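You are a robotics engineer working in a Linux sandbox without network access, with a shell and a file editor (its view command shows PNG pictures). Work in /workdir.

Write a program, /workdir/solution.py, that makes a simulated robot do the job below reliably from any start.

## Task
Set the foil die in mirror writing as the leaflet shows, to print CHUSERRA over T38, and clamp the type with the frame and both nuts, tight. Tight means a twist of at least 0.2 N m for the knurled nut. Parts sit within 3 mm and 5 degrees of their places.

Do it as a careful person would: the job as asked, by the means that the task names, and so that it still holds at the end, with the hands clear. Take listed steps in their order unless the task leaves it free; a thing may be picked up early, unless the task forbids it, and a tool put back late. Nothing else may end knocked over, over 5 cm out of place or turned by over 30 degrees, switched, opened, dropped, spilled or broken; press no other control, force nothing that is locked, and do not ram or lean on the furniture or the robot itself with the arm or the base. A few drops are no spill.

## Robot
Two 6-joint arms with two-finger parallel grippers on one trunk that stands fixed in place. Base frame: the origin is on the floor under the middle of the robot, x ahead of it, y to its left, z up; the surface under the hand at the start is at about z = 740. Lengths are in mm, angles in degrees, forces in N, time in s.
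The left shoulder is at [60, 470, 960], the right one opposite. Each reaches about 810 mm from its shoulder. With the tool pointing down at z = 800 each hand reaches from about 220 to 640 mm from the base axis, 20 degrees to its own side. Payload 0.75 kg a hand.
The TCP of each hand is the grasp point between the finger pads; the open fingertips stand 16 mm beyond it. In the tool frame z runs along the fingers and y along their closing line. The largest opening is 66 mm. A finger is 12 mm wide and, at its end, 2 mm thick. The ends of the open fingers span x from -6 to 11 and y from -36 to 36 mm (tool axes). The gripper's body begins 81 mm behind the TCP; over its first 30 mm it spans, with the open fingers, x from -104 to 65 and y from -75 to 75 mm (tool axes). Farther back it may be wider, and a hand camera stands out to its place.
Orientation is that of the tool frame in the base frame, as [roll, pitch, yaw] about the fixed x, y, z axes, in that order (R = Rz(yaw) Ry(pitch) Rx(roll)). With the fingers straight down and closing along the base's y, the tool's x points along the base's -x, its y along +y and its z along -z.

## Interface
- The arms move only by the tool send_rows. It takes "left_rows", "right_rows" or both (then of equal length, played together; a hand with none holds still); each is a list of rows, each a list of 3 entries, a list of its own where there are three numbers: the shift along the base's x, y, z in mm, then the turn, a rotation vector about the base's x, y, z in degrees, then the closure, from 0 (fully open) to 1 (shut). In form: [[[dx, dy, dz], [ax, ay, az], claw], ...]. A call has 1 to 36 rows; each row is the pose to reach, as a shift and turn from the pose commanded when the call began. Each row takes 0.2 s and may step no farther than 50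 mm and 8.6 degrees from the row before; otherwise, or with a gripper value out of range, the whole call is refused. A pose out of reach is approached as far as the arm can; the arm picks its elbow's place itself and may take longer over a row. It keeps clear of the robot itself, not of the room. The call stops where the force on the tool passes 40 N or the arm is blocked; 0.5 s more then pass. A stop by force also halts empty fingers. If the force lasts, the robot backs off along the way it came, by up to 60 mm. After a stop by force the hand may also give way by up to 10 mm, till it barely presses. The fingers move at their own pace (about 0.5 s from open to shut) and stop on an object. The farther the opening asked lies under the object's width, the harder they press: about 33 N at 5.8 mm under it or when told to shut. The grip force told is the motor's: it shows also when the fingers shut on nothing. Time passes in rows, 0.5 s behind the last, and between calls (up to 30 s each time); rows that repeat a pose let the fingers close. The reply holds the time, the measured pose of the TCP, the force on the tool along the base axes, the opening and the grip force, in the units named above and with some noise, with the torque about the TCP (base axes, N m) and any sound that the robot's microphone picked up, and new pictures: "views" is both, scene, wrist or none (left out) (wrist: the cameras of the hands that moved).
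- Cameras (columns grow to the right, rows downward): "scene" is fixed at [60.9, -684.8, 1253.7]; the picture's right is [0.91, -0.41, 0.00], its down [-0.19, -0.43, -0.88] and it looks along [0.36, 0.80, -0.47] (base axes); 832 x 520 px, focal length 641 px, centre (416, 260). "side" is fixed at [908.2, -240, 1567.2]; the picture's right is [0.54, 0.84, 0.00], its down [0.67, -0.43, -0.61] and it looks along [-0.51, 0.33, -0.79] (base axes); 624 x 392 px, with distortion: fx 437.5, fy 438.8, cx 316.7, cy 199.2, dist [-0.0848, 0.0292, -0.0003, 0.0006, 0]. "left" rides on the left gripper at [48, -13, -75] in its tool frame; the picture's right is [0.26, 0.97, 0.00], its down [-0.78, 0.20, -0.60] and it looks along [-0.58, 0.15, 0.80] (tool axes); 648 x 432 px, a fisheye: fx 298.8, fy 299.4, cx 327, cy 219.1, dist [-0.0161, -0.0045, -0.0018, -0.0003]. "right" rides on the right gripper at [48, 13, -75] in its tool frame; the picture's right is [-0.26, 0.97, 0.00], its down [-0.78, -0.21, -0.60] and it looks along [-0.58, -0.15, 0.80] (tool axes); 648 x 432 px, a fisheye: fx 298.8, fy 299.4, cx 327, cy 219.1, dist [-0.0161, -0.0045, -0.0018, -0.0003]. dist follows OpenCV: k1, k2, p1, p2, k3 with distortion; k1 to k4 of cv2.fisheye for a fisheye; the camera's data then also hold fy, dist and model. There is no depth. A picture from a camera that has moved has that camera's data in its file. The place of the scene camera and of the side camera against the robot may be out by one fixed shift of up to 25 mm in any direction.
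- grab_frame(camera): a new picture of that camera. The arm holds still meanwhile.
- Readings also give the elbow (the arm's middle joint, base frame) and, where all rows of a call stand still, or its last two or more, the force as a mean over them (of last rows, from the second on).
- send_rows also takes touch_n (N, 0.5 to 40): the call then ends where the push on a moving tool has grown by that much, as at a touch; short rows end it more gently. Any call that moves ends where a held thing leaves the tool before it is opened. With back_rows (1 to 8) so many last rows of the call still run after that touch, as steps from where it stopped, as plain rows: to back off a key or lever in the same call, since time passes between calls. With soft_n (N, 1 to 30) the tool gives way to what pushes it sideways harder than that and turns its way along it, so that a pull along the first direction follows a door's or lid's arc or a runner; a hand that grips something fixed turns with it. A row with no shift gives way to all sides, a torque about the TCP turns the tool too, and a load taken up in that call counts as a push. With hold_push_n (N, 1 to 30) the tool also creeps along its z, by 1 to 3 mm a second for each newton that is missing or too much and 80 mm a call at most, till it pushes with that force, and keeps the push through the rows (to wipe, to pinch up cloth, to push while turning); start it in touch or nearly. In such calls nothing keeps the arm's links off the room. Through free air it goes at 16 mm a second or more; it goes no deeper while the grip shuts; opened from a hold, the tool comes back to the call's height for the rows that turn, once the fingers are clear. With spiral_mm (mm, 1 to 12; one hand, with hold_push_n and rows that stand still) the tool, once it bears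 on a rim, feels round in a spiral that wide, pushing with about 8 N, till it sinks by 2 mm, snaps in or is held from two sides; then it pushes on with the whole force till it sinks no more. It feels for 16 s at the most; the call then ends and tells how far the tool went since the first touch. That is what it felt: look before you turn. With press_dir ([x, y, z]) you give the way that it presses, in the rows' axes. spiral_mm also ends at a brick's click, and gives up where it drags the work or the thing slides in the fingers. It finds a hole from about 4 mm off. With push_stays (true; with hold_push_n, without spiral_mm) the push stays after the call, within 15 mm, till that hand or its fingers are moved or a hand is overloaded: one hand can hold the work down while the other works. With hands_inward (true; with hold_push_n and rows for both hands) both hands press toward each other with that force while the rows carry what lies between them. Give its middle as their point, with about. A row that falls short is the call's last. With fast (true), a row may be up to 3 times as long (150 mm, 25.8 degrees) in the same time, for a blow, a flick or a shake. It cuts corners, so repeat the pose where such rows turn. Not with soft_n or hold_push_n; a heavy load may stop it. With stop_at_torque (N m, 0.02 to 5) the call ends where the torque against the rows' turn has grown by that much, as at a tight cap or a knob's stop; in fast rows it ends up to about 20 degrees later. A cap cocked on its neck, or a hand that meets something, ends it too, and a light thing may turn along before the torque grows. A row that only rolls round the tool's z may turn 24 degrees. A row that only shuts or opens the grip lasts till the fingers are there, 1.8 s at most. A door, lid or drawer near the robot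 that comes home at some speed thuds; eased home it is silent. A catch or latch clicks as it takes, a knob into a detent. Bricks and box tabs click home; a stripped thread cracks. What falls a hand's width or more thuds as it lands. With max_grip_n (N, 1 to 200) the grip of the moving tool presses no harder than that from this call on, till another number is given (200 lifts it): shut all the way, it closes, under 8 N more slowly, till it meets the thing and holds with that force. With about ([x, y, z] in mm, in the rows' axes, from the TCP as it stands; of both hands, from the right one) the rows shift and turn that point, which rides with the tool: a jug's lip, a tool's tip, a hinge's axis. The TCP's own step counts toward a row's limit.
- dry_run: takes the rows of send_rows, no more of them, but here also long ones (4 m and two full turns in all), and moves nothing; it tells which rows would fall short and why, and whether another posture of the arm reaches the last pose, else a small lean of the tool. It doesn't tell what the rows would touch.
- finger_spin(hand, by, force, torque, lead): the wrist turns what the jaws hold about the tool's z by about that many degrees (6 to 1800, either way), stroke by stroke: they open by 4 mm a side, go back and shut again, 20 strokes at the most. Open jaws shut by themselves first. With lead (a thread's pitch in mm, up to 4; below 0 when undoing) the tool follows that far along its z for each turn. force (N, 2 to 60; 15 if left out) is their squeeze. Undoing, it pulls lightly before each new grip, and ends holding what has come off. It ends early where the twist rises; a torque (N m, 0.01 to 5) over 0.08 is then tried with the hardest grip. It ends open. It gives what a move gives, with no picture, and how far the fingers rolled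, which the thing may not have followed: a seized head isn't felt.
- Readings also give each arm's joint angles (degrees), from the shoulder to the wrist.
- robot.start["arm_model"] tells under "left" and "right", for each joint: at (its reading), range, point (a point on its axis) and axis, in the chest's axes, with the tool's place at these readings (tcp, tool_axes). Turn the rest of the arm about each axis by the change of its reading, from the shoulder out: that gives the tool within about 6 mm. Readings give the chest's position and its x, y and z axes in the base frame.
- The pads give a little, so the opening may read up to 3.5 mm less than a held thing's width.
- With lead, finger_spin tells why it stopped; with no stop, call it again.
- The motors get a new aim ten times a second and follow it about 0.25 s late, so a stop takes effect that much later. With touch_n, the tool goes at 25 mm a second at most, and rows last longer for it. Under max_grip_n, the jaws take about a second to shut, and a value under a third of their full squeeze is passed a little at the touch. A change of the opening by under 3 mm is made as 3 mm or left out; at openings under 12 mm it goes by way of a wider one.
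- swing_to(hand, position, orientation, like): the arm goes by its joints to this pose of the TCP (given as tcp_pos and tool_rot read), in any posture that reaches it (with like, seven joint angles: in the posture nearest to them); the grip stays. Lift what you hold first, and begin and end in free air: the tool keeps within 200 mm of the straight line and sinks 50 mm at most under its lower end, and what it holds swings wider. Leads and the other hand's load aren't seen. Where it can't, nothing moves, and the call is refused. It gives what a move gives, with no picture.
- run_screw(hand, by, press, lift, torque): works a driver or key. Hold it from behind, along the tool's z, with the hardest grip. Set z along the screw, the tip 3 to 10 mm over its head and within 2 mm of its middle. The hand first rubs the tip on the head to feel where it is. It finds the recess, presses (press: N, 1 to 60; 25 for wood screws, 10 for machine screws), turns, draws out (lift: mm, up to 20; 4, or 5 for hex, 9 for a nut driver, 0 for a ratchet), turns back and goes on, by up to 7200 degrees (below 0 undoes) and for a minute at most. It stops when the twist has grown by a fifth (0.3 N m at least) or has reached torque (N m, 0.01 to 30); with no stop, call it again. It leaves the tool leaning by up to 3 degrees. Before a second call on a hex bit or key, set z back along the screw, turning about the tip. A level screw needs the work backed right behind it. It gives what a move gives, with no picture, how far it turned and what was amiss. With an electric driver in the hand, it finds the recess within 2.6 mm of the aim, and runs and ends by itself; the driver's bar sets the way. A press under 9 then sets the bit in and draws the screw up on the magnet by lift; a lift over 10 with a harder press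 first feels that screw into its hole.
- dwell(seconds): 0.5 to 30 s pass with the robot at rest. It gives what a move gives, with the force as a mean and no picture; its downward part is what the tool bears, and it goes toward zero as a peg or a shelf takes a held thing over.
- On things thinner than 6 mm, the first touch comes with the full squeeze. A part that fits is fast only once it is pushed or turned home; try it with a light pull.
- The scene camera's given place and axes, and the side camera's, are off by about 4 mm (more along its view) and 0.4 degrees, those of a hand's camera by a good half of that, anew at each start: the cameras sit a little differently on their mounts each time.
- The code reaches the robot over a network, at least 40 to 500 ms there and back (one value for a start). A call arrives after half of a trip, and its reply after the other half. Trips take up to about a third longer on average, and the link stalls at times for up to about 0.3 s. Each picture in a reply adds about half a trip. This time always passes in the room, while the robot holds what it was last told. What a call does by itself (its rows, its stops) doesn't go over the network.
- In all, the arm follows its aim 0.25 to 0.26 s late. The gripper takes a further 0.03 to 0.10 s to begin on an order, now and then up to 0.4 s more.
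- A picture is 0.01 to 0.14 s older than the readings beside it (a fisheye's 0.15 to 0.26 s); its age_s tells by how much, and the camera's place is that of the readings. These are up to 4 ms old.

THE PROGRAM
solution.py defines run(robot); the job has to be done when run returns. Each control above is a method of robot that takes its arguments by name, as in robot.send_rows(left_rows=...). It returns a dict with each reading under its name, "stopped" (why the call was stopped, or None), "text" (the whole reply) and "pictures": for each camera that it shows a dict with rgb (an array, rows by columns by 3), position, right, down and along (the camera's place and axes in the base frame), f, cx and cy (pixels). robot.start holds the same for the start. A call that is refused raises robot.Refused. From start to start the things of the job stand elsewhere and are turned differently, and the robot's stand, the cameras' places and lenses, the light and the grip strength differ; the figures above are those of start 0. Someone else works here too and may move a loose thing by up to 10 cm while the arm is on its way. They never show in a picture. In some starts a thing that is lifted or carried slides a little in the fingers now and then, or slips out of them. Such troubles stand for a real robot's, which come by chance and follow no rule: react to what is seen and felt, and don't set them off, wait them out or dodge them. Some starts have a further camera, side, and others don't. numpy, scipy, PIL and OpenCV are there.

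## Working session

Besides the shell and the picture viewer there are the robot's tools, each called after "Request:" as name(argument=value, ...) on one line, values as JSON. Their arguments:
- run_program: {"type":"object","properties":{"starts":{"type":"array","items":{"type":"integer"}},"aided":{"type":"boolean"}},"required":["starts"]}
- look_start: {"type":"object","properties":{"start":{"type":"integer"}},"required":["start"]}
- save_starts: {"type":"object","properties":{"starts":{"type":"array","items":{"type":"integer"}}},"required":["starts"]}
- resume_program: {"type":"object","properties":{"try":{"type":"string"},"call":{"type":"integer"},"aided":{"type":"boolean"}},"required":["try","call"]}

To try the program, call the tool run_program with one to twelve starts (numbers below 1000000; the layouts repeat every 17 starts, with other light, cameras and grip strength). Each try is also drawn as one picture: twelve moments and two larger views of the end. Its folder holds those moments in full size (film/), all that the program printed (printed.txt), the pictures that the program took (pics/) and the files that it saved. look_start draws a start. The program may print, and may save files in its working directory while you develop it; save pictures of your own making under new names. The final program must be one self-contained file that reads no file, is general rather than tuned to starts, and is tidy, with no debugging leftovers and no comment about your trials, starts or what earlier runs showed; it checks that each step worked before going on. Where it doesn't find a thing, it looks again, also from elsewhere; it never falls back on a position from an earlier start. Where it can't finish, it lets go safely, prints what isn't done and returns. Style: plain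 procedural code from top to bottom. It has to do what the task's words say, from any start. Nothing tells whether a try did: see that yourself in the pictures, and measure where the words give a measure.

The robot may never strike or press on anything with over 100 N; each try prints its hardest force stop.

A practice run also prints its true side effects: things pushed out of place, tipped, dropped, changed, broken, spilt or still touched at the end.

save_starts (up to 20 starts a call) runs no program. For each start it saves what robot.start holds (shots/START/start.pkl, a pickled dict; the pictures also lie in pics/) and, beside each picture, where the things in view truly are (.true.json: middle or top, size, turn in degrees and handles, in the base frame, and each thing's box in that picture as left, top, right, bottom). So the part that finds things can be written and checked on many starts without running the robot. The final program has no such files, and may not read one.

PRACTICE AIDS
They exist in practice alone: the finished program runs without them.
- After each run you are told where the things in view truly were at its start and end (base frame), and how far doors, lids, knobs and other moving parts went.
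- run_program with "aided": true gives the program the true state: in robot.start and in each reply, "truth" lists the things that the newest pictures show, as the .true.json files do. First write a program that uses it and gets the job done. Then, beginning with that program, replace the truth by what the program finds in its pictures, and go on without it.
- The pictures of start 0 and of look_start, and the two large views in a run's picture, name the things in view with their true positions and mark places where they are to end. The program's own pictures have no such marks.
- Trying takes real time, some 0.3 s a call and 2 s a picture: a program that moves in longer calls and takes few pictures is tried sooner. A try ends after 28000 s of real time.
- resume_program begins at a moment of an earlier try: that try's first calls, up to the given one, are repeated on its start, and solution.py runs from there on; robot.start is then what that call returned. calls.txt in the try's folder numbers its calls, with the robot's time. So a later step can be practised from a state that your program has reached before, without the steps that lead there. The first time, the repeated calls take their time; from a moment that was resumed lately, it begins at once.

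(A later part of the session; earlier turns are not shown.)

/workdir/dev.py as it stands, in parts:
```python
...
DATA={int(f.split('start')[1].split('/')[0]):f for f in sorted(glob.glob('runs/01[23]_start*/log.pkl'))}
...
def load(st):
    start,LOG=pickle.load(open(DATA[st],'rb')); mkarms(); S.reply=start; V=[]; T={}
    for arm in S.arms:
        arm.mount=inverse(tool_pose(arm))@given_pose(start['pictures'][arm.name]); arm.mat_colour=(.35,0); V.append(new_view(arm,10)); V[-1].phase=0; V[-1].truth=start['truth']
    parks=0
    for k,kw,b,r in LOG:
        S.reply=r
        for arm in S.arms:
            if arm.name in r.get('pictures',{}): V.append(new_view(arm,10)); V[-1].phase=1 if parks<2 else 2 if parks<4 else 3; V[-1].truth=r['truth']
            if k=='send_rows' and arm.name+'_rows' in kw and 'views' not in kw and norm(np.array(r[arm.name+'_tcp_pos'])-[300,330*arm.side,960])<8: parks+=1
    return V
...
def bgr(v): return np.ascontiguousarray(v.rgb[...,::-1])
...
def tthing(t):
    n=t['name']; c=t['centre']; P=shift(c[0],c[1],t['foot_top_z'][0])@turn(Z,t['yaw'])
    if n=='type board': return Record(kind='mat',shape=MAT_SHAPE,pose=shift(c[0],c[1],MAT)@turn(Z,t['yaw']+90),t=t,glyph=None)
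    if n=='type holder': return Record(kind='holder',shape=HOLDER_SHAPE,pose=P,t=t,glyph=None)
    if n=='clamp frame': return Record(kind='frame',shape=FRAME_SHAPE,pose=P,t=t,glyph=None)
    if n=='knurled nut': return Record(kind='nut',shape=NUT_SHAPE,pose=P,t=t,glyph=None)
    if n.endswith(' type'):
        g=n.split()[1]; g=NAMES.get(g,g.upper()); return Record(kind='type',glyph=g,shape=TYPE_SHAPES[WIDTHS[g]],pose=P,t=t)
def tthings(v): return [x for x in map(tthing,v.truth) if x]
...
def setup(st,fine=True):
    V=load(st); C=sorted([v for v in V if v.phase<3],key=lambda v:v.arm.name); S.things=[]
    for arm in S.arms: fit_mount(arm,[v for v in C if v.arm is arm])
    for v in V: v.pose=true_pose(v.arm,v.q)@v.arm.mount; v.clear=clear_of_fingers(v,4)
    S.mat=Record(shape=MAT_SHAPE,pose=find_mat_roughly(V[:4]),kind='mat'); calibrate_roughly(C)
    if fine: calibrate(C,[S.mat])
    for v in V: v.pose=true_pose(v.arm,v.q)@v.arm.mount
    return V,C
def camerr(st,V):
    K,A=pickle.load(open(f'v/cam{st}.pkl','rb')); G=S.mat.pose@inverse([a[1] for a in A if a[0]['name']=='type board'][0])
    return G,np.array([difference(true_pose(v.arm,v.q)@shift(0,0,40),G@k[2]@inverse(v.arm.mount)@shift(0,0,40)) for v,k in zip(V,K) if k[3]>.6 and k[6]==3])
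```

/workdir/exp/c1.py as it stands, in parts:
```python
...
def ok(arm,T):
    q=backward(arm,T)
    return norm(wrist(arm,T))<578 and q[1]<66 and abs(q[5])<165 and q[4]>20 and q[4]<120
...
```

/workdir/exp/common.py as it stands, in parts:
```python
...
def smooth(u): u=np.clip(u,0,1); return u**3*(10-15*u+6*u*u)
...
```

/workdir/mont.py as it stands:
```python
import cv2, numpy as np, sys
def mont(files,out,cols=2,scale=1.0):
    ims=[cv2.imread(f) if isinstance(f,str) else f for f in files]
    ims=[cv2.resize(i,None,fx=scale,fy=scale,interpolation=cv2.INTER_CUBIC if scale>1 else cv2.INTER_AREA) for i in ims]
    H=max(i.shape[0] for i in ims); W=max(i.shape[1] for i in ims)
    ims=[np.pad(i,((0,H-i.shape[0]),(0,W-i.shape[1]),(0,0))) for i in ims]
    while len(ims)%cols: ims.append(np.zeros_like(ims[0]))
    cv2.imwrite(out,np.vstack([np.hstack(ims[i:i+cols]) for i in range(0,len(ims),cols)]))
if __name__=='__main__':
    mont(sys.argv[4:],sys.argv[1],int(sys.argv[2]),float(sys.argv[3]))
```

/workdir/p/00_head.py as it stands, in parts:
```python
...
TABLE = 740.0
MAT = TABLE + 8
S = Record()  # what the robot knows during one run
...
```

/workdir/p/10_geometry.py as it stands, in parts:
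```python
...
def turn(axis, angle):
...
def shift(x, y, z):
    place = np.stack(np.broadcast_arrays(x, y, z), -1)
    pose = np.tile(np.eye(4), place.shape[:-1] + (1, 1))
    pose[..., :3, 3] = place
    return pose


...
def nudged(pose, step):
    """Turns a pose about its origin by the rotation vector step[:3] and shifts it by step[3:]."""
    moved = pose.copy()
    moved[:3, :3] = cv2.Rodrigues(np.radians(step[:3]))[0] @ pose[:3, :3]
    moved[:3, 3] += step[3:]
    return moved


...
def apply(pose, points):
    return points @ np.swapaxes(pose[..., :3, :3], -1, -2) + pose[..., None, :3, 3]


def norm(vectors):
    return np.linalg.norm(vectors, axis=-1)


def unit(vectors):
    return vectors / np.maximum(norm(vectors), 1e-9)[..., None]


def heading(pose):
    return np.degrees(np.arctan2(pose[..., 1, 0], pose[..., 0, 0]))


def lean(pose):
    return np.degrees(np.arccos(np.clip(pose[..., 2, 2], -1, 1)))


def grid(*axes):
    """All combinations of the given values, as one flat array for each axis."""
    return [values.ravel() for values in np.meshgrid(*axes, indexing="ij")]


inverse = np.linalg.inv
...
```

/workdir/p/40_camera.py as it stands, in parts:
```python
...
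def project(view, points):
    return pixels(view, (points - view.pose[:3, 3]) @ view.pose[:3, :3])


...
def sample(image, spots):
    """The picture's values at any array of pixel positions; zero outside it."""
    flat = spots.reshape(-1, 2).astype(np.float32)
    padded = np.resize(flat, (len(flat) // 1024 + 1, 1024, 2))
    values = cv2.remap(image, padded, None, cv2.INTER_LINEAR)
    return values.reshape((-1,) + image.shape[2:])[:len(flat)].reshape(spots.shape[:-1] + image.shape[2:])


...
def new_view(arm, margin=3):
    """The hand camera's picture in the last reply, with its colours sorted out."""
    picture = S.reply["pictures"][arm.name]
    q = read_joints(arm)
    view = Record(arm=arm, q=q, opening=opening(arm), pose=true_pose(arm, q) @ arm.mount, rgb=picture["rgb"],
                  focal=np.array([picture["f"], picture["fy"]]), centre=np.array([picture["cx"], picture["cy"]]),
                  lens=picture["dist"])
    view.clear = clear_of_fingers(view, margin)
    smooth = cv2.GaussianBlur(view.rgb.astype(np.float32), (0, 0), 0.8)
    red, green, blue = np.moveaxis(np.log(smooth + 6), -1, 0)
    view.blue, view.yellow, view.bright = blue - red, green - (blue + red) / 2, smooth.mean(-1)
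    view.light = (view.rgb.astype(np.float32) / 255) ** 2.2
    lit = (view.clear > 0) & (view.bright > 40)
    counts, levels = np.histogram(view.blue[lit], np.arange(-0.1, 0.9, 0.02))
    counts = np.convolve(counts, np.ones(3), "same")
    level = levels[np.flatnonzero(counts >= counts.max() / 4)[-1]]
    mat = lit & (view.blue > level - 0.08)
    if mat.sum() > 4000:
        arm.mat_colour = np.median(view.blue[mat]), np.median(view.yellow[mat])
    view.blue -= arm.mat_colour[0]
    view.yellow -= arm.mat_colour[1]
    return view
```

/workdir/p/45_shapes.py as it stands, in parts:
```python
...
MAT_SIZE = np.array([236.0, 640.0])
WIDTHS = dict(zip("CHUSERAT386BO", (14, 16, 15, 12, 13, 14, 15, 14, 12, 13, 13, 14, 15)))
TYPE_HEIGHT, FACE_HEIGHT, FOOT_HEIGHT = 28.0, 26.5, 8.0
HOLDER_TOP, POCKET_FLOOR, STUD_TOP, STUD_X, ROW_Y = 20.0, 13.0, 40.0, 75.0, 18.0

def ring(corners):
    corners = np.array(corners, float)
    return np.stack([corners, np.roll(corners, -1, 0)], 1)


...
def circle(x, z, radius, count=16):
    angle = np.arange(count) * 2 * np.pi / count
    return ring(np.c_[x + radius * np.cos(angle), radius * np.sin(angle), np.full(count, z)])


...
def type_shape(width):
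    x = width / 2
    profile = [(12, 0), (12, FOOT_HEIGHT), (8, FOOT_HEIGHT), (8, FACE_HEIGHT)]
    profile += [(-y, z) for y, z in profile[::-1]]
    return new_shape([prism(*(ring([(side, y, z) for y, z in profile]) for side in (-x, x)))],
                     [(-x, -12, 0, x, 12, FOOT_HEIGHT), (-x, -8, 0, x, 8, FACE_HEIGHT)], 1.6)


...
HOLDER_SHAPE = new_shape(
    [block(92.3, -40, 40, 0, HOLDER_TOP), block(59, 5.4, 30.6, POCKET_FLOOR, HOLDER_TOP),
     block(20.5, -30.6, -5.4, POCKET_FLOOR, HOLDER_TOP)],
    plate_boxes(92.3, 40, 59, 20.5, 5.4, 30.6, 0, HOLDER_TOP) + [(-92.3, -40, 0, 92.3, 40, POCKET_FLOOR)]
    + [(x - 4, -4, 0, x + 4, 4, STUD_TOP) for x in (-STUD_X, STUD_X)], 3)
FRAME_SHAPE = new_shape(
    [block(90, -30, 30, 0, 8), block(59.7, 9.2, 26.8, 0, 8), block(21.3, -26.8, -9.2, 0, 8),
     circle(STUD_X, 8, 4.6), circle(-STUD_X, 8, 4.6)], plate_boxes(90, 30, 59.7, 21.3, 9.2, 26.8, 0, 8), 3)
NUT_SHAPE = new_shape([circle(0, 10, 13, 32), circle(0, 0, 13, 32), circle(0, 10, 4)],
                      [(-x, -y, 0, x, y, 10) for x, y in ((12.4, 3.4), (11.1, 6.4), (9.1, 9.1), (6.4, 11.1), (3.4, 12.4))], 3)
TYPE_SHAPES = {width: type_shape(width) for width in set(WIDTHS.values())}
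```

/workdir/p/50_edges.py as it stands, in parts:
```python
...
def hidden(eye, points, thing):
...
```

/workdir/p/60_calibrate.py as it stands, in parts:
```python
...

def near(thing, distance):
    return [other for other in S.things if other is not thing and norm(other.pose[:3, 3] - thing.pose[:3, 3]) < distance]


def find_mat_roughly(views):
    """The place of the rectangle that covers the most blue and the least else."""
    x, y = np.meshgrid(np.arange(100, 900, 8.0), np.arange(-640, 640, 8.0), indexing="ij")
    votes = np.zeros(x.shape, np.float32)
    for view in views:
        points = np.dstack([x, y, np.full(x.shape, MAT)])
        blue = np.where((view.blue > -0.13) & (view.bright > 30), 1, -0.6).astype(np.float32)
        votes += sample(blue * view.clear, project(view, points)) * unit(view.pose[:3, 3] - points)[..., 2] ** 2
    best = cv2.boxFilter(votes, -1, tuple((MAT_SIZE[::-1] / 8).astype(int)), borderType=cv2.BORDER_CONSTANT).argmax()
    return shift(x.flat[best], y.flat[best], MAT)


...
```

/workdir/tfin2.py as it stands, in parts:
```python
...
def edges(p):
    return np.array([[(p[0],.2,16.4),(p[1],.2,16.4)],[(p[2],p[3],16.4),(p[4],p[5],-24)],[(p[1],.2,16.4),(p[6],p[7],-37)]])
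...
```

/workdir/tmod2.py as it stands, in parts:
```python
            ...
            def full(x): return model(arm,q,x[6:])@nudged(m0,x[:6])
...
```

View /workdir/v/a.png

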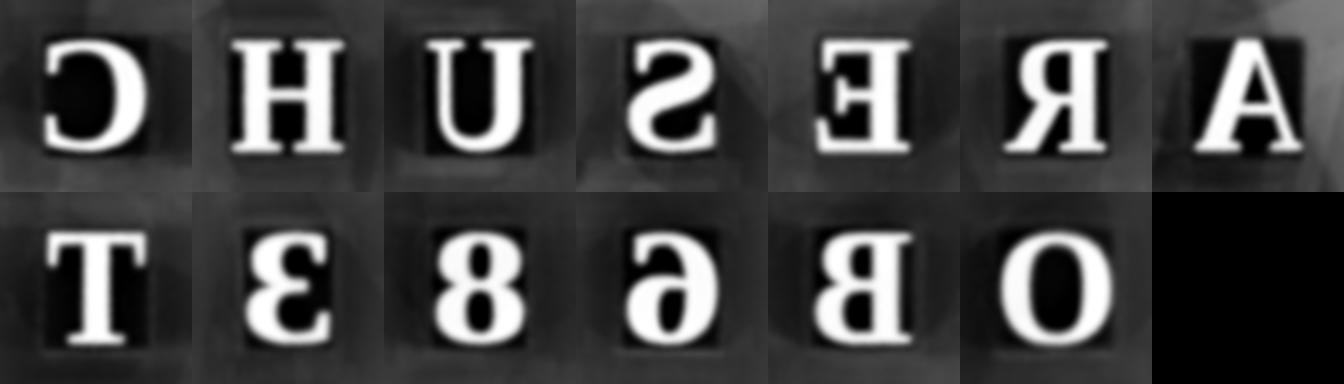

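```bash
cd /workdir; cat > t.py <<'E'
from dev import *
R={k:[] for k in('mat','holder','frame','wood','level')}
for st in DATA:
    V=load(st); K,A=pickle.load(open(f'v/cam{st}.pkl','rb')); row={k:[] for k in R}
    for v,k in zip(V,K):
        v.pose=k[2]
        if k[3]<.55 or v.phase==0: continue
        for t,pose,span in A:
            x=tthing(t); L=[]
            if x.kind=='holder': L=[('holder',[(a,b,20) for a in range(-85,86,10) for b in(-36,0,36)])]
            if x.kind=='frame': L=[('frame',[(a,b,8) for a in range(-60,61,10) for b in(-3,3)])]
            if x.kind=='mat': L=[('mat',[(a,b,0) for a in range(-100,101,40) for b in range(-300,301,40)]),('wood',[(a,b,-8) for a in range(-60,101,20) for b in(-350,350)])]
            for n,P in L:
                P=apply(pose,np.array(P,float)); s=project(v,P); ok=(sample(v.clear,s)>.99)&(norm(P-v.pose[:3,3])<330)
                if ok.sum()>8: row[n].append([np.median(sample(c,s)[ok]) for c in(v.blue,v.yellow,v.bright)]+[st])
    print(st,*[f"{k}: {np.percentile(np.array(r)[:,0],[0,50,100])} y{np.max(np.array(r)[:,1]):.2f} b{np.min(np.array(r)[:,2]):.0f}" for k,r in row.items() if r and k!='mat'],[np.round(a.mat_colour,2) for a in S.arms])
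TM=pickle.load(open('v/tm.pkl','rb'))
def art(g):
    w=WIDTHS[g]; m=cv2.resize(TM[g][16:80,48-2*w:48+2*w],(w,16),interpolation=cv2.INTER_AREA); return [''.join(str(d) if d else '.' for d in r) for r in np.round(np.clip((m-.04)/.96,0,1)*9).astype(int)]
open('v/art.txt','w').write('\n\n'.join('\n'.join(' '.join(r) for r in zip(*map(art,b))) for b in('CHUSERA','T386BO')))
E
python3 t.py; cat v/art.txt
```

```text
1 holder: [-0.26 -0.24 -0.21] y0.02 b123 frame: [-0.28 -0.2  -0.2 ] y0.04 b237 wood: [-0.4  -0.32 -0.21] y0.10 b237 [array([ 0.19, -0.03], dtype=float32), array([ 0.21, -0.02], dtype=float32)]
2 holder: [-0.29 -0.24 -0.22] y0.01 b124 frame: [-0.33 -0.29 -0.18] y0.02 b182 wood: [-0.43 -0.38 -0.26] y0.07 b221 [array([ 0.2, -0. ], dtype=float32), array([ 0.2 , -0.01], dtype=float32)]
0 holder: [-0.27 -0.24 -0.23] y0.01 b70 frame: [-0.34 -0.32 -0.27] y0.02 b82 wood: [-0.64 -0.61 -0.58] y0.04 b159 [array([ 0.23, -0.  ], dtype=float32), array([ 0.21, -0.01], dtype=float32)]
11 holder: [-0.27 -0.24 -0.23] y0.03 b137 frame: [-0.31 -0.29 -0.27] y0.04 b176 wood: [-0.4  -0.36 -0.28] y0.09 b243 [array([ 0.29, -0.04], dtype=float32), array([ 0.25, -0.04], dtype=float32)]
12 holder: [-0.26 -0.25 -0.24] y0.01 b97 frame: [-0.34 -0.32 -0.26] y0.02 b122 wood: [-0.55 -0.48 -0.46] y0.08 b192 [array([ 0.26, -0.01], dtype=float32), array([ 0.25, -0.02], dtype=float32)]
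14 holder: [-0.28 -0.24 -0.19] y0.01 b89 frame: [-0.37 -0.31 -0.27] y0.02 b117 wood: [-0.61 -0.56 -0.53] y0.04 b184 [array([ 0.25, -0.  ], dtype=float32), array([ 0.15, -0.03], dtype=float32)]
15 holder: [-0.29 -0.24 -0.18] y0.02 b88 frame: [-0.29 -0.28 -0.25] y0.03 b147 wood: [-0.54 -0.54 -0.54] y0.04 b207 [array([ 0.23, -0.02], dtype=float32), array([ 0.26, -0.02], dtype=float32)]
3 holder: [-0.26 -0.24 -0.21] y0.01 b85 frame: [-0.32 -0.31 -0.29] y0.02 b141 wood: [-0.54 -0.54 -0.54] y0.03 b228 [array([ 0.3 , -0.01], dtype=float32), array([ 0.25, -0.01], dtype=float32)]
4 holder: [-0.29 -0.23 -0.21] y0.02 b93 frame: [-0.3  -0.29 -0.27] y0.02 b115 [array([ 0.24, -0.02], dtype=float32), array([ 0.21, -0.02], dtype=float32)]
5 holder: [-0.28 -0.25 -0.21] y0.01 b86 frame: [-0.32 -0.28 -0.14] y0.02 b150 wood: [-0.59 -0.58 -0.5 ] y0.05 b174 [array([ 0.17, -0.  ], dtype=float32), array([0.2 , 0.01], dtype=float32)]
6 holder: [-0.28 -0.25 -0.23] y0.01 b72 frame: [-0.32 -0.31 -0.31] y0.02 b89 wood: [-0.63 -0.61 -0.58] y0.03 b150 [array([0.23, 0.01], dtype=float32), array([0.27, 0.  ], dtype=float32)]
7 holder: [-0.28 -0.25 -0.24] y0.01 b63 [array([ 0.1 , -0.03], dtype=float32), array([ 0.22, -0.02], dtype=float32)]
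8 holder: [-0.27 -0.23 -0.01] y0.02 b107 frame: [-0.36 -0.26 -0.15] y0.03 b119 wood: [-0.67 -0.62 -0.57] y0.04 b163 [array([ 0.16, -0.03], dtype=float32), array([ 0.22, -0.02], dtype=float32)]
9 holder: [-0.27 -0.23 -0.2 ] y0.01 b121 frame: [-0.28 -0.27 -0.19] y0.02 b167 wood: [-0.55 -0.45 -0.25] y0.07 b212 [array([0.2 , 0.01], dtype=float32), array([ 0.24, -0.  ], dtype=float32)]
1..111111.1111 2222222112222221 112221112222221 111122221112 2222222222221 21111112222221 211222333222233
13567777631... 2577776226777752 267773.26788762 1267777752.. 2578777777763 1..13677777773 1....27872...12
278644579962.. 1369973113799631 127831..2799721 14986456883. 1686555799741 1.159965599831 1....49995....2
284....169971. 1.4996....6994.1 ..67.....6996.1 .494...16971 1661...6996.. 1.2896..28971. 1...1699871...2
273.....289941 1.4996....6994.1 ..67.....6996.1 .371...16982 144....6996.. 1.4995..28971. 1...2898573...2
12.......69971 1.4996....6994.1 ..671....6996.1 ..1..1368983 11121..6995.. ..4995..28971. ....4997275...2
.........59982 1.499611116994.1 ..671....6996.1 ..1367899971 1.164.16995.. 1.2896..28971. ....6995.571..2
.........49983 1.499877778994.1 ..671....6996.1 12689999973. 1.178778995.. 1.16984248971. ...28992.283..2
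.........59983 1.599755558994.1 ..671....6996.1 2699998752.. 1.177568995.. 1..1699889971. ...499821275..2
.........59982 1.4996....6994.1 ..671....6996.1 49997531.... 1.163..6995.. 1...599538971. ...6998888971.2
241......69971 1.4996....6994.1 ..571....6995.1 49962....142 22.2...6995.. 1..3897118971. ..28995334583.2
471.....28994. 1.4996....6994.1 1.482...17994.1 4994.....383 461....6995.. 1.17994.28971. ..49971...175.2
483....169961. 1.4996....6994.1 1.2861.159982.1 2895....1584 482....6995.. 1.49971.28971. .17995.....5711
388644579861.. 1269972..3799521 1..488779984..1 148864457884 4865545799731 138983.1489731 1489961...15852
1356677652...1 2678876226787752 1...3677752...1 1.2577776642 3788878888872 37775..3777762 2677773...46763
11111111111111 2222222112222221 111111222111111 11.111111111 2222222222221 12221111111221 1111111...11112

12222222222222 111112222111 1...11111...1 1.11111.....1 11..1111111111 1....1122111111
26877777777763 1.1467777631 ..136777641.1 .146777531... 1..35677777752 ...146676642..1
28755799755683 116898556961 .168974798611 .2886579862.. 1.489866899631 ..2688656897411
273..5996..273 149994..2861 138983.389841 .286..169961. .17995.17994.1 .279841.1389831
272..4996..162 159982...541 159982.289951 .163...389941 .28983.17994.1 .59961....59962
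12...4996...21 149993...... 149982.289941 .......189961 .17993.17994.1 17994.....39983
.....5996..... 116997321... .279952599721 ...3454489982 ..4896237994.1 28983.....28994
.....5996..... 1.3799874..1 ..379888973.1 .168988899982 ..2699889994.1 38983.....28994
.....5996....1 126897552... .168963598621 1599952279983 .27986448993.1 38983.....28994
.....5996..... 279972...... 159971.179951 289971..79982 16996..17983.1 38983.....28994
.....5996....1 38995.....11 27996...79972 28997..179972 27994..17993.1 27994.....39983
.....5996....1 38995....362 27996...69972 28997..289951 27994...7993.1 15995.....59962
.....5996....1 279972...583 169971.179961 169981.499821 16995..17994.1 .38983...279831
...13699731..1 137997445882 .279964699721 .3899548984.1 13798545899521 ..4897434798411
...37788873..1 1.2467777651 ..256777652.1 ..25787762..1 ..257777777752 ...367777753..1
11.12222221111 1..112222111 1111122211.11 1111222211111 11111222222222 111112333211111
```

```bash
cd /workdir; python3 - <<'E'
art=open('v/art.txt').read()
# faint rims belong to the surroundings, not to the glyphs
rows=[]
for bank in art.split('\n\n'):
    L=bank.split('\n'); out=[]
    for i,l in enumerate(L):
        ws=[]
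        for w in l.split(' '):
            w=list(w)
            for j,c in enumerate(w):
                if c in '12' and (i in(0,15) or j in(0,len(w)-1)): w[j]='.' if c=='1' else '1'
            ws.append(''.join(w))
        out.append(' '.join(ws))
    rows.append('\n'.join(out))
s=open('p/45_shapes.py').read()
s=s.replace('''

def ring(corners):''','''
# The faces of the type from above, one digit of brightness for each square mm.
FACES = {"CHUSERA": """
'''+rows[0]+'''""", "T386BO": """
'''+rows[1]+'''"""}
GLYPHS = {glyph: cv2.resize(np.float32([list(row) for row in rows.replace(".", "0").split()[index::len(glyphs)]]), None,
                            fx=4, fy=4, interpolation=cv2.INTER_CUBIC)[2:-2, 2:-2]
          for glyphs, rows in FACES.items() for index, glyph in enumerate(glyphs)}


def ring(corners):''',1)
s=s.replace('''TYPE_SHAPES = {width: type_shape(width) for width in set(WIDTHS.values())}
''','''TYPE_SHAPES = {glyph: type_shape(width) for glyph, width in [*WIDTHS.items(), (None, 14)]}


def type_skin():
    """Patches of a type's surface: their middles, and their normals as long as their areas."""
    patches = []
    for low, high in np.array([[(-7, -12, 0), (7, 12, FOOT_HEIGHT)], [(-7, -8, FOOT_HEIGHT), (7, 8, TYPE_HEIGHT - 0.5)]]):
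        for axis in np.eye(3):
            cells = np.maximum(np.round((high - low) * (1 - axis) / 4), 1)
            middles = np.stack(grid(*[(np.arange(count) + 0.5) / count for count in cells]), 1)
            area = np.prod(((high - low) / cells)[axis == 0])
            patches += [np.r_[low + (high - low) * (middle + axis * side / 2), axis * side * area] for middle in middles for side in (-1, 1)]
    patches = np.array(patches)
    return patches[(np.abs(patches[:, 2] - FOOT_HEIGHT) > 0.1) | (np.abs(patches[:, 1]) > 8)]


def nut_skin():
    patches = []
    for x, y, _ in circle(0, 0, 1)[:, 0]:
        patches += [(13 * x, 13 * y, z, 17 * x, 17 * y, 0) for z in (1.7, 5, 8.3)]
        patches += [(radius * x, radius * y, 10, 0, 0, 1.2 * radius) for radius in (5.5, 8.5, 11.5)]
    return np.array(patches)


SKINS = {"type": type_skin(), "nut": nut_skin()}
''')
open('p/45_shapes.py','w').write(s)
s=open('dev.py').read().replace("TYPE_SHAPES[WIDTHS[g]]","TYPE_SHAPES[g]"); open('dev.py','w').write(s)
s=open('p/40_camera.py').read()
a=s.index("    view.blue, view.yellow, view.bright = blue")
s=s[:a]+'''    blue, yellow, view.bright = blue - red, green - (blue + red) / 2, smooth.mean(-1)
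    view.light = (view.rgb.astype(np.float32) / 255) ** 2.2
    lit = (view.clear > 0) & (view.bright > 40)
    counts, levels = np.histogram(blue[lit], np.arange(-0.1, 0.9, 0.02))
    counts = np.convolve(counts, np.ones(3), "same")
    mat = lit & (blue > levels[np.flatnonzero(counts >= counts.max() / 4)[-1]] - 0.08)
    if mat.sum() > 4000 and np.median(blue[mat]) > arm.mat_colour[0] - 0.12:
        arm.mat_colour = np.median(blue[mat]), np.median(yellow[mat])
    view.blue, yellow = blue - arm.mat_colour[0], yellow - arm.mat_colour[1]
    view.brass = np.clip((yellow - 0.085 - np.clip(view.bright - 200, 0, 30) / 700) / 0.04, -1, 1)
    view.steel = np.clip(np.minimum(-view.blue - 0.12, 0.43 + view.blue - 2 * yellow) / 0.05, -1, 1) * lit
    return view


'''
open('p/40_camera.py','w').write(s)
s=open('dev.py').read().replace("mat_colour=(.35,0)","mat_colour=(0,0)"); open('dev.py','w').write(s)
s=open('p/60_calibrate.py').read()
a=s.index("def near("); b=s.index("def find_mat_roughly"); near=s[a:b]; s=s[:a]+s[b:]
open('p/60_calibrate.py','w').write(s)
E
cat > p/55_find.py <<'E'
# ---------------------------------------------------------------- finding the things

LEVEL = [0.01, 0.01, 6, 3, 3, 0.01]
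FREE = [5, 5, 6, 3, 3, 2]


def place(thing):
    """The middle of a thing."""
    return thing.pose[:3, 3] + thing.pose[:3, 2] * {"type": 13, "nut": 5}.get(thing.kind, 0)


def near(thing, distance):
    return [other for other in S.things if other is not thing and norm(place(other) - place(thing)) < distance]


def of_kind(*kinds):
    return [thing for thing in S.things if thing.kind in kinds]


def ground(points):
    """The height of the table, mat or plate under some points."""
    height = np.full(points.shape[:-1], TABLE)
    for thing in [S.mat] + of_kind("holder", "frame"):
        corner = thing.shape.points.max(0)
        within = (np.abs(apply(inverse(thing.pose), points)[..., :2]) < corner[:2]).all(-1)
        height = np.where(within, np.maximum(height, thing.pose[2, 3] + corner[2]), height)
    return height


def rested(poses, points):
    """The poses raised or lowered until the lowest of some points is on the ground."""
    points = apply(poses, points)
    return shift(0, 0, (ground(points) - points[..., 2]).max(-1)) @ poses


def top_view(views, channel, height, step):
    """The mean of a channel over all views, on a level grid round the mat; also the grid and how well it is seen."""
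    x, y = np.meshgrid(np.arange(-220, 220, step), np.arange(-460, 460, step))
    points = apply(S.mat.pose, np.dstack([x, y, np.full(x.shape, height - MAT)]))
    total, weights = 0, 1e-6
    for view in views:
        spots, sight = project(view, points), view.pose[:3, 3] - points
        weight = sample(view.clear, spots) * unit(sight)[..., 2] ** 2 * np.minimum(230 / norm(sight), 1) ** 2
        total, weights = total + weight * sample(getattr(view, channel), spots), weights + weight
    return np.float32(total / weights), points, weights


def views_of(views, spot, count, blockers=()):
    """The nearest views that show the surroundings of a spot."""
    corners = spot + np.stack(grid([-11, 11], [-11, 11], [-4, 9]), 1)
    shown = []
    for view in views:
        eye = view.pose[:3, 3]
        free = sample(view.clear, project(view, corners)) > 0.99
        for blocker in blockers:
            free &= ~hidden(eye, corners, blocker)
        if free.sum() >= 7 and norm(eye - spot) < 340:
            shown.append(view)
    return sorted(shown, key=lambda view: norm(view.pose[:3, 3] - spot))[:count]


def refit(thing, views, spread, reaches=(5, 3, 2, 2), **options):
    """Moves a thing onto its edges in the views. Tells the share of its edge points that agree."""
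    motion, share = fit(views, [thing], spread, reaches, [other for other in near(thing, 130) if other.kind != "mat"], **options)
    thing.pose = motion @ thing.pose
    return share


def find_plate(views, kind):
    """The holder or the frame, or None: the best of several steel patches of its size, judged by its edges."""
    shape = HOLDER_SHAPE if kind == "holder" else FRAME_SHAPE
    length, width, top = shape.points.max(0)
    steel, points, weights = top_view(views, "steel", MAT + top, 3)
    steel *= np.minimum(weights * 3, 1).astype(np.float32) * (ground(points) <= MAT)
    x, y = np.meshgrid(*[np.arange(-36, 37) * 3] * 2)
    candidates = []
    for yaw in range(0, 180, 4):
        along, across = np.abs(np.moveaxis(np.dstack([x, y]) @ turn(Z, yaw)[:2, :2], -1, 0))
        pattern = np.where((along < length) & (across < width), 1, np.where((along < length + 12) & (across < width + 12), -0.8, 0))
        pattern[(kind == "frame") & (along < 60) & (np.abs(across - ROW_Y) < 9)] = 0
        match = cv2.filter2D(steel, -1, np.float32(pattern), borderType=cv2.BORDER_CONSTANT)
        candidates.append((match.max(), yaw, points.reshape(-1, 3)[match.argmax()]))
    tried, found = [], []
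    for _, yaw, spot in sorted(candidates, key=lambda candidate: -candidate[0]):
        if len(tried) < 3 and all(norm(spot - other) > 25 for other in tried):
            tried.append(spot)
            shown = views_of(views, spot, 4)
            for end in (0, 180) if shown else ():
                plate = Record(kind=kind, shape=shape, pose=shift(*spot[:2], MAT) @ turn(Z, yaw + end + heading(S.mat.pose)))
                refit(plate, shown, LEVEL if kind == "holder" else FREE, (14, 10, 7, 5))
                found.append((refit(plate, shown, LEVEL if kind == "holder" else FREE), plate))
    share, plate = max(found, key=lambda entry: entry[0], default=(0, None))
    return plate if share > 0.4 else None


def brass_covered(views, kind, poses):
    """For each pose, the area of brass that a type or nut would cover in the views, less the area of anything else."""
    points, normals = apply(poses, SKINS[kind][:, :3]), SKINS[kind][:, 3:] @ np.swapaxes(poses[..., :3, :3], -1, -2)
    covered = whole = 0
    for view in views:
        area = np.maximum(np.sum(normals * unit(view.pose[:3, 3] - poses[..., None, :3, 3]), -1), 0)
        covered, whole = covered + np.sum(area * sample(view.brass * view.clear, project(view, points)), -1), whole + area.sum(-1)
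    return covered / len(views), covered / whole


def find_body(views, spot):
    """The type or nut, standing, lying or leaning on the mat's edge, whose outline fits the brass at a spot best."""
    local = apply(inverse(S.mat.pose), spot[None])[0]
    beyond = np.abs(local[:2]) - MAT_SIZE / 2
    outward = S.mat.pose[:3, beyond.argmax()] * np.sign(local[beyond.argmax()])
    leaning = nudged(np.eye(4), np.r_[np.cross([0, 0, 1], outward) * 28, 0, 0, 0])
    yaws = turn(Z, np.arange(0, 360, 20))
    postures = [("type", yaws[:9], 0), ("type", yaws @ turn(Y, 90), 0), ("type", yaws @ turn(X, 102.5), 0), ("nut", yaws[:1], 0)]
    if abs(beyond.max() - 4) < 22:
        postures += [("type", leaning @ yaws[:9], 1), ("nut", leaning[None], 1)]
    chance, found = np.random.default_rng(0), []
    for kind, turns, tipped in postures:
        shape = TYPE_SHAPES[None] if kind == "type" else NUT_SHAPE
        middle = shift(0, 0, 13 if kind == "type" else 5)
        x, y = grid(np.arange(-9, 10, 4.5), np.arange(-9, 10, 4.5))
        poses = (shift(spot[0] + x, spot[1] + y, 0)[:, None] @ turns).reshape(-1, 4, 4)
        for size in (1, 0.7, 0.5, 0.3, 0):
            trials = rested(poses @ inverse(middle), shape.points[::3])
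            areas, shares = brass_covered(views, kind, trials)
            order = np.argsort(-areas)
            poses = np.repeat(poses[order[:6]], 20, 0)
            steps = chance.normal(0, size, (len(poses), 5)) * [6 * tipped, 6 * tipped, 9, 2, 2] * (np.arange(len(poses)) % 20 > 0)[:, None]
            poses[:, :3, :3] = Rotation.from_rotvec(steps[:, :3], degrees=True).as_matrix() @ poses[:, :3, :3]
            poses[:, :2, 3] += steps[:, 3:]
        body = Record(kind=kind, shape=shape, pose=trials[order[0]], glyph=None, tipped=tipped, cover=shares[order[0]])
        found.append((areas[order[0]], body))
    found = sorted(found, key=lambda entry: -entry[0])
    rivals = [(area / 1000 + settle(body, views) - 0.04 * body.tipped, body) for area, body in found if area > 0.8 * found[0][0]]
    return max(rivals, key=lambda entry: entry[0])[1] if rivals and found[0][1].cover > 0.45 else None


def settle(body, views):
    """Refines the pose of a type or nut that stands or lies still."""
    return refit(body, views[:3], FREE if body.tipped else [0.01, 0.01, 8, 3, 3, 0.5], (4, 3, 2, 2), pivot=place(body))


def match_face(body, views, glyphs):
    """The glyph that a type's face shows best: how well, by how much better than the next, which, and the type's pose."""
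    x, y = np.meshgrid(np.arange(-47.5, 48) / 4, -np.arange(-47.5, 48) / 4)
    scores = {}
    for yaw in (-8, -6, -4, -2, 0, 2, 4, 6, 8):
        pose = body.pose @ turn(Z, yaw)
        points = apply(pose, np.dstack([x, y, np.full(x.shape, TYPE_HEIGHT)]))
        face = np.mean([sample(view.rgb, project(view, points))[..., :2] for view in views], (0, 3)).astype(np.float32)
        for glyph in glyphs:
            for flip in (0, 2):
                _, score, _, (column, row) = cv2.minMaxLoc(cv2.matchTemplate(face, np.rot90(GLYPHS[glyph], flip).copy(), cv2.TM_CCOEFF_NORMED))
                if score > scores.get((glyph, flip), [-1])[0]:
                    height, width = GLYPHS[glyph].shape
                    scores[glyph, flip] = score, pose @ shift((column + width / 2) / 4 - 12, 12 - (row + height / 2) / 4, 0) @ turn(Z, 90 * flip)
    (glyph, _), (score, pose) = max(scores.items(), key=lambda entry: entry[1][0])
    return score, score - max([entry[0] for (other, _), entry in scores.items() if other != glyph], default=0), glyph, pose


def read_face(body, views):
    """Names a type by its face, if the views show that clearly."""
    top = apply(body.pose, np.array([[0, 0, TYPE_HEIGHT]]))[0]
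    clarity = lambda view: unit(view.pose[:3, 3] - top) @ body.pose[:3, 2] / norm(view.pose[:3, 3] - top)
    facing = [view for view in views_of(views, top - [0, 0, 3], 9) if unit(view.pose[:3, 3] - top) @ body.pose[:3, 2] > 0.55]
    readings = [match_face(body, [view], WIDTHS) for view in sorted(facing, key=clarity)[-2:]]
    score, lead, glyph, pose = max(readings, key=lambda reading: reading[0], default=(0, 0, None, None))
    body.score = score, lead
    if score > 0.8 and lead > 0.03:
        body.glyph, body.shape, body.pose = glyph, TYPE_SHAPES[glyph], pose


def brass_spots(views):
    """Places where all views agree that there is brass, the clearest first."""
    spots = []
    for height in (TABLE + 7, MAT + 7, MAT + 20):
        brass, points, weights = top_view(views, "brass", height, 2)
        brass = cv2.GaussianBlur(brass * (weights > 0.1) - np.float32(weights <= 0.1), (0, 0), 2)
        peaks = (brass == cv2.dilate(brass, np.ones((9, 9)))) & (brass > 0.1) & (ground(points) < height)
        spots += zip(brass[peaks], points[peaks])
    return [spot for _, spot in sorted(spots, key=lambda entry: -entry[0])]


def explained(spot, views):
    """Whether the brass seen at a spot belongs to things that are known."""
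    bodies = of_kind("type", "nut")
    behind = [any(norm(np.cross(place(body) - spot, unit(view.pose[:3, 3] - spot))) < 15 for body in bodies) for view in views]
    return all(behind) or any(norm((place(body) - spot)[:2]) < 17 for body in bodies)


def find_bodies(views, wanted=lambda spot: True):
    """Adds the types and nuts that the views show and that are not yet known."""
    for spot in filter(wanted, brass_spots(views)):
        shown = views_of(views, spot, 4, of_kind("holder") if ground(spot[None])[0] <= MAT else ())
        body = None if explained(spot, shown) else find_body(shown, spot)
        if body and not [other for other in near(body, 13) if other.kind in ("type", "nut")]:
            if body.kind == "type":
                read_face(body, views)
                settle(body, shown)
            S.things.append(body)


E
cat > tfind.py <<'E'
from dev import *
for st in map(int,sys.argv[1:]):
    V,C=setup(st); G,_=camerr(st,V); t0=time.time(); K,A=pickle.load(open(f'v/cam{st}.pkl','rb'))
    for k in('holder','frame'):
        p=find_plate(C,k)
        if p: S.things.append(p)
    t1=time.time(); find_bodies(C); t2=time.time(); used=set(); out=[]; E=[]
    for t,pose,span in A:
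        x=tthing(t)
        if x.kind=='mat' or span[0]>20: continue
        c=(G@np.r_[t['centre'],1])[:3]; cand=[y for y in S.things if y.kind==x.kind]
        def cen(y): return y.pose[:3,3]+y.pose[:3,2]*dict(type=14,nut=5,holder=20,frame=4)[y.kind]
        y=min(cand,key=lambda y:norm(cen(y)-c),default=None)
        if y is None or norm(cen(y)-c)>15: out.append(f"MISSING {t['name']} {t['centre']} {t['tilt']} {span}"); continue
        used.add(id(y)); d=cen(y)-c; dy=(heading(y.pose)-t['yaw']+180)%360-180 if x.kind!='nut' and t['tilt']<20 else 0; dl=lean(y.pose)-t['tilt']; E.append(np.r_[d,dy])
        if norm(d)>2 or abs(dy)>3 or abs(dl)>4 or (x.kind=='type' and y.glyph!=x.glyph and t['tilt']<60): out.append(f"{t['name']} tilt {t['tilt']} d {d} dyaw {dy:.0f} lean {lean(y.pose):.0f} {getattr(y,'glyph','')} {np.array(getattr(y,'score',0))} cover {getattr(y,'cover',0):.2f}")
    out+=[f"EXTRA {y.kind} {place(y)} {lean(y.pose):.0f} {y.cover:.2f}" for y in S.things if id(y) not in used]
    print(st,'t %.0f %.0f'%(t1-t0,t2-t1),np.median(np.abs(E),0),''.join('\n    '+o for o in out),flush=True)
E
export OMP_NUM_THREADS=1 OPENBLAS_NUM_THREADS=1; python3 tfind.py 0 1 2 3 4 5 6 > v/o1 & python3 tfind.py 7 8 9 11 12 14 15 >v/o2; wait; cat v/o1 v/o2
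```

```text
0 t 2 8 [0.31 0.27 0.35 0.3 ] 
    MISSING letter c type [402.0, -249.0, 762.0] 0 (0, 32)
    MISSING letter s type [329.0, 163.0, 762.0] 0 (0, 999)
    MISSING letter e type [367.0, 143.0, 762.0] 0 (0, 999)
    MISSING letter t type [359.0, -199.0, 762.0] 0 (0, 999)
    MISSING figure three type [364.0, 95.0, 762.0] 0 (0, 999)
    MISSING figure eight type [375.0, -118.0, 762.0] 0 (0, 999)
    knurled nut tilt 0 d [0.52 1.14 0.92] dyaw 0 lean 9 None 0 cover 0.95
1 t 2 8 [1.01 0.26 1.08 0.05] 
    MISSING letter c type [364.0, 13.0, 754.0] 0 (0, 999)
    MISSING letter h type [434.0, 218.0, 762.0] 0 (0, 999)
    MISSING letter u type [414.0, -20.0, 762.0] 0 (0, 999)
    MISSING letter s type [555.0, 16.0, 762.0] 0 (0, 999)
    MISSING letter e type [377.0, 131.0, 762.0] 0 (0, 999)
    MISSING letter r type [446.0, 298.0, 762.0] 0 (0, 999)
    letter a type tilt 32 d [1.55 0.21 1.33] dyaw 0 lean 12 None [0.62 0.16] cover 0.63
    MISSING letter t type [446.0, -325.0, 762.0] 0 (0, 999)
    MISSING figure three type [477.0, 108.0, 762.0] 0 (0, 999)
    MISSING figure eight type [537.0, -202.0, 762.0] 0 (0, 999)
    MISSING figure six type [471.0, -167.0, 762.0] 0 (0, 999)
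    MISSING letter b type [407.0, 170.0, 762.0] 0 (0, 999)
    MISSING letter o type [472.0, 217.0, 762.0] 0 (0, 999)
2 t 2 7 [0.85 0.28 0.31 0.  ] 
    MISSING letter c type [452.0, -159.0, 762.0] 0 (0, 999)
    MISSING letter h type [436.0, 2.0, 762.0] 0 (0, 999)
    MISSING letter u type [528.0, -226.0, 762.0] 0 (0, 999)
    MISSING letter s type [555.0, 366.0, 757.0] 21 (0, 999)
    MISSING letter e type [482.0, -1.0, 762.0] 0 (0, 999)
    MISSING letter r type [485.0, 151.0, 762.0] 0 (0, 999)
    MISSING letter a type [617.0, -250.0, 762.0] 0 (0, 999)
    MISSING letter t type [494.0, -234.0, 762.0] 0 (0, 999)
    MISSING figure three type [446.0, 290.0, 762.0] 0 (0, 999)
    clamp frame tilt 10 d [2.04 0.22 0.31] dyaw -0 lean 9  0 cover 0.00
    MISSING knurled nut [563.0, -119.0, 753.0] 0 (0, 999)
    MISSING letter b type [457.0, 222.0, 762.0] 0 (0, 999)
    MISSING letter o type [522.0, 269.0, 762.0] 0 (0, 999)
    MISSING figure six type [522.0, -115.0, 762.0] 0 (0, 999)
3 t 1 8 [0.69 0.43 0.28 0.44] 
    letter h type tilt 0 d [-0.04 -0.9  -0.22] dyaw 180 lean 0 H [0.88 0.25] cover 0.63
    MISSING letter e type [483.0, -102.0, 762.0] 0 (0, 999)
    MISSING figure three type [434.0, 311.0, 762.0] 0 (0, 999)
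    MISSING letter b type [357.0, 222.0, 762.0] 0 (0, 999)
    MISSING figure six type [422.0, -115.0, 762.0] 0 (0, 999)
4 t 2 7 [0.34 0.22 0.33 0.3 ] 
    MISSING letter c type [302.0, -18.0, 762.0] 0 (0, 999)
    MISSING letter s type [401.0, 234.0, 762.0] 0 (0, 999)
    MISSING figure three type [282.0, 86.0, 762.0] 0 (0, 999)
    MISSING letter b type [307.0, 222.0, 762.0] 0 (0, 999)
5 t 2 8 [0.14 0.37 0.3  0.32] 
    MISSING letter s type [338.0, 354.0, 762.0] 0 (0, 999)
    MISSING letter r type [301.0, 61.0, 747.0] 90 (0, 999)
    MISSING figure three type [382.0, 316.0, 762.0] 0 (0, 999)
    figure eight type tilt 0 d [ 2.46  1.38 -1.22] dyaw -0 lean 6 None [0.8  0.01] cover 0.68
6 t 2 7 [0.31 0.26 0.25 0.46] 
    MISSING letter c type [383.0, -128.0, 762.0] 0 (0, 999)
    letter h type tilt 0 d [-0.81 -0.41  1.02] dyaw -180 lean 0 H [0.85 0.16] cover 0.78
    MISSING letter t type [529.0, -140.0, 762.0] 0 (0, 999)
    MISSING figure three type [379.0, 62.0, 762.0] 0 (0, 999)
    MISSING letter b type [407.0, 172.0, 762.0] 0 (0, 999)
7 t 1 8 [0.48 0.49 0.76 0.42] 
    MISSING letter c type [276.0, -97.0, 762.0] 0 (0, 999)
    letter e type tilt 0 d [-0.74 -1.73  1.58] dyaw 4 lean 0 E [0.98 0.2 ] cover 0.50
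    letter r type tilt 26 d [ 1.18 -2.79 -1.34] dyaw 0 lean 28 None [0 0] cover 0.85
    MISSING letter t type [480.0, -240.0, 762.0] 0 (0, 999)
    MISSING figure three type [278.0, 171.0, 762.0] 0 (0, 999)
    clamp frame tilt 0 d [-1.37 -2.36  1.85] dyaw -0 lean 0  0 cover 0.00
    letter b type tilt 0 d [-0.52 -2.43  0.06] dyaw -2 lean 0 B [0.96 0.09] cover 0.53
8 t 2 7 [0.25 0.4  0.25 0.25] 
    MISSING letter t type [351.0, 103.0, 762.0] 0 (0, 999)
    MISSING knurled nut [539.0, -147.0, 753.0] 0 (0, 999)
    MISSING figure six type [419.0, -68.0, 762.0] 0 (0, 999)
9 t 2 6 [0.37 0.19 0.19 0.  ] 
    MISSING letter c type [462.0, -210.0, 762.0] 0 (0, 999)
    MISSING letter h type [417.0, 238.0, 762.0] 0 (0, 999)
    MISSING letter u type [381.0, -122.0, 762.0] 0 (0, 999)
    MISSING letter s type [572.0, 207.0, 762.0] 0 (0, 999)
    MISSING letter e type [416.0, 128.0, 762.0] 0 (0, 999)
    MISSING letter r type [581.0, 398.0, 762.0] 0 (0, 36)
    letter a type tilt 0 d [ 2.46  2.66 -0.83] dyaw -177 lean 0 None [0.79 0.2 ] cover 0.47
    MISSING letter t type [420.0, 35.0, 762.0] 0 (0, 999)
    MISSING figure three type [421.0, 354.0, 762.0] 0 (0, 999)
    MISSING letter b type [407.0, 272.0, 762.0] 0 (0, 999)
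    MISSING letter o type [472.0, 319.0, 762.0] 0 (0, 999)
    MISSING figure six type [472.0, -65.0, 762.0] 0 (0, 999)
11 t 2 7 [0.53 0.38 0.23 0.12] 
    MISSING letter c type [505.0, -191.0, 762.0] 0 (0, 999)
    MISSING letter h type [586.0, 130.0, 762.0] 0 (0, 999)
    MISSING letter u type [465.0, 134.0, 762.0] 0 (0, 999)
    MISSING letter s type [401.0, 292.0, 762.0] 0 (0, 999)
    letter e type tilt 0 d [-1.24  0.08 -0.52] dyaw 3 lean 4 E [0.89 0.12] cover 0.48
    MISSING letter r type [400.0, 160.0, 762.0] 0 (0, 999)
    MISSING letter a type [502.0, -303.0, 762.0] 0 (0, 999)
    MISSING letter t type [480.0, -271.0, 762.0] 0 (0, 999)
    MISSING figure three type [405.0, 101.0, 762.0] 0 (0, 999)
    MISSING figure six type [465.0, -133.0, 762.0] 0 (0, 999)
    MISSING letter b type [401.0, 204.0, 762.0] 0 (0, 999)
    MISSING letter o type [466.0, 251.0, 762.0] 0 (0, 999)
12 t 2 7 [0.49 0.28 0.23 0.55] 
    MISSING letter c type [502.0, -252.0, 762.0] 0 (0, 999)
    MISSING letter e type [387.0, -70.0, 762.0] 0 (0, 999)
    MISSING letter r type [410.0, -217.0, 762.0] 0 (0, 999)
    MISSING letter r type [394.0, 116.0, 762.0] 0 (0, 999)
    MISSING letter t type [556.0, -202.0, 762.0] 0 (0, 999)
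    MISSING figure three type [488.0, 185.0, 762.0] 0 (0, 999)
    MISSING letter b type [407.0, 222.0, 762.0] 0 (0, 999)
    letter o type tilt 0 d [-0.71  0.26  1.  ] dyaw 180 lean 0 O [0.99 0.21] cover 0.55
    MISSING figure six type [472.0, -115.0, 762.0] 0 (0, 999)
14 t 1 7 [0.6  0.27 0.45 0.08] 
    MISSING letter c type [330.0, -186.0, 762.0] 0 (0, 999)
    MISSING figure three type [305.0, 345.0, 762.0] 0 (0, 999)
    MISSING figure six type [372.0, -115.0, 762.0] 0 (0, 999)
    letter o type tilt 0 d [-0.09  0.81  6.71] dyaw 1 lean 0 O [0.96 0.27] cover 0.54
    letter b type tilt 0 d [-0.59 -0.22 -0.33] dyaw -5 lean 0 B [0.97 0.09] cover 0.46
15 t 2 7 [0.34 0.11 0.35 0.45] 
    MISSING letter s type [329.0, 147.0, 762.0] 0 (0, 999)
    MISSING letter e type [388.0, 185.0, 762.0] 0 (0, 999)
    MISSING letter r type [288.0, -145.0, 762.0] 0 (0, 999)
    MISSING letter t type [288.0, -81.0, 762.0] 0 (0, 999)
    MISSING figure three type [316.0, 80.0, 762.0] 0 (0, 999)
    MISSING figure eight type [316.0, -219.0, 762.0] 0 (0, 999)
    MISSING letter b type [308.0, 219.0, 762.0] 0 (0, 999)
```

```bash
cd /workdir; cat > t.py <<'E'
from dev import *
ims=[]
for st,i in ((1,7),(1,16),(11,15),(0,17)):
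    v=load(st)[i]
    def show(a,lo,hi): return cv2.applyColorMap((np.clip((a-lo)/(hi-lo),0,1)*255).astype(np.uint8),cv2.COLORMAP_JET)
    ims+=[x[:260,130:520] for x in (bgr(v),show(v.brass,-1,1),show(-v.blue,0,.8))]
mont.mont(ims,'v/a.png',3,1.3)
E
python3 t.py
```

```text
(no output)
```

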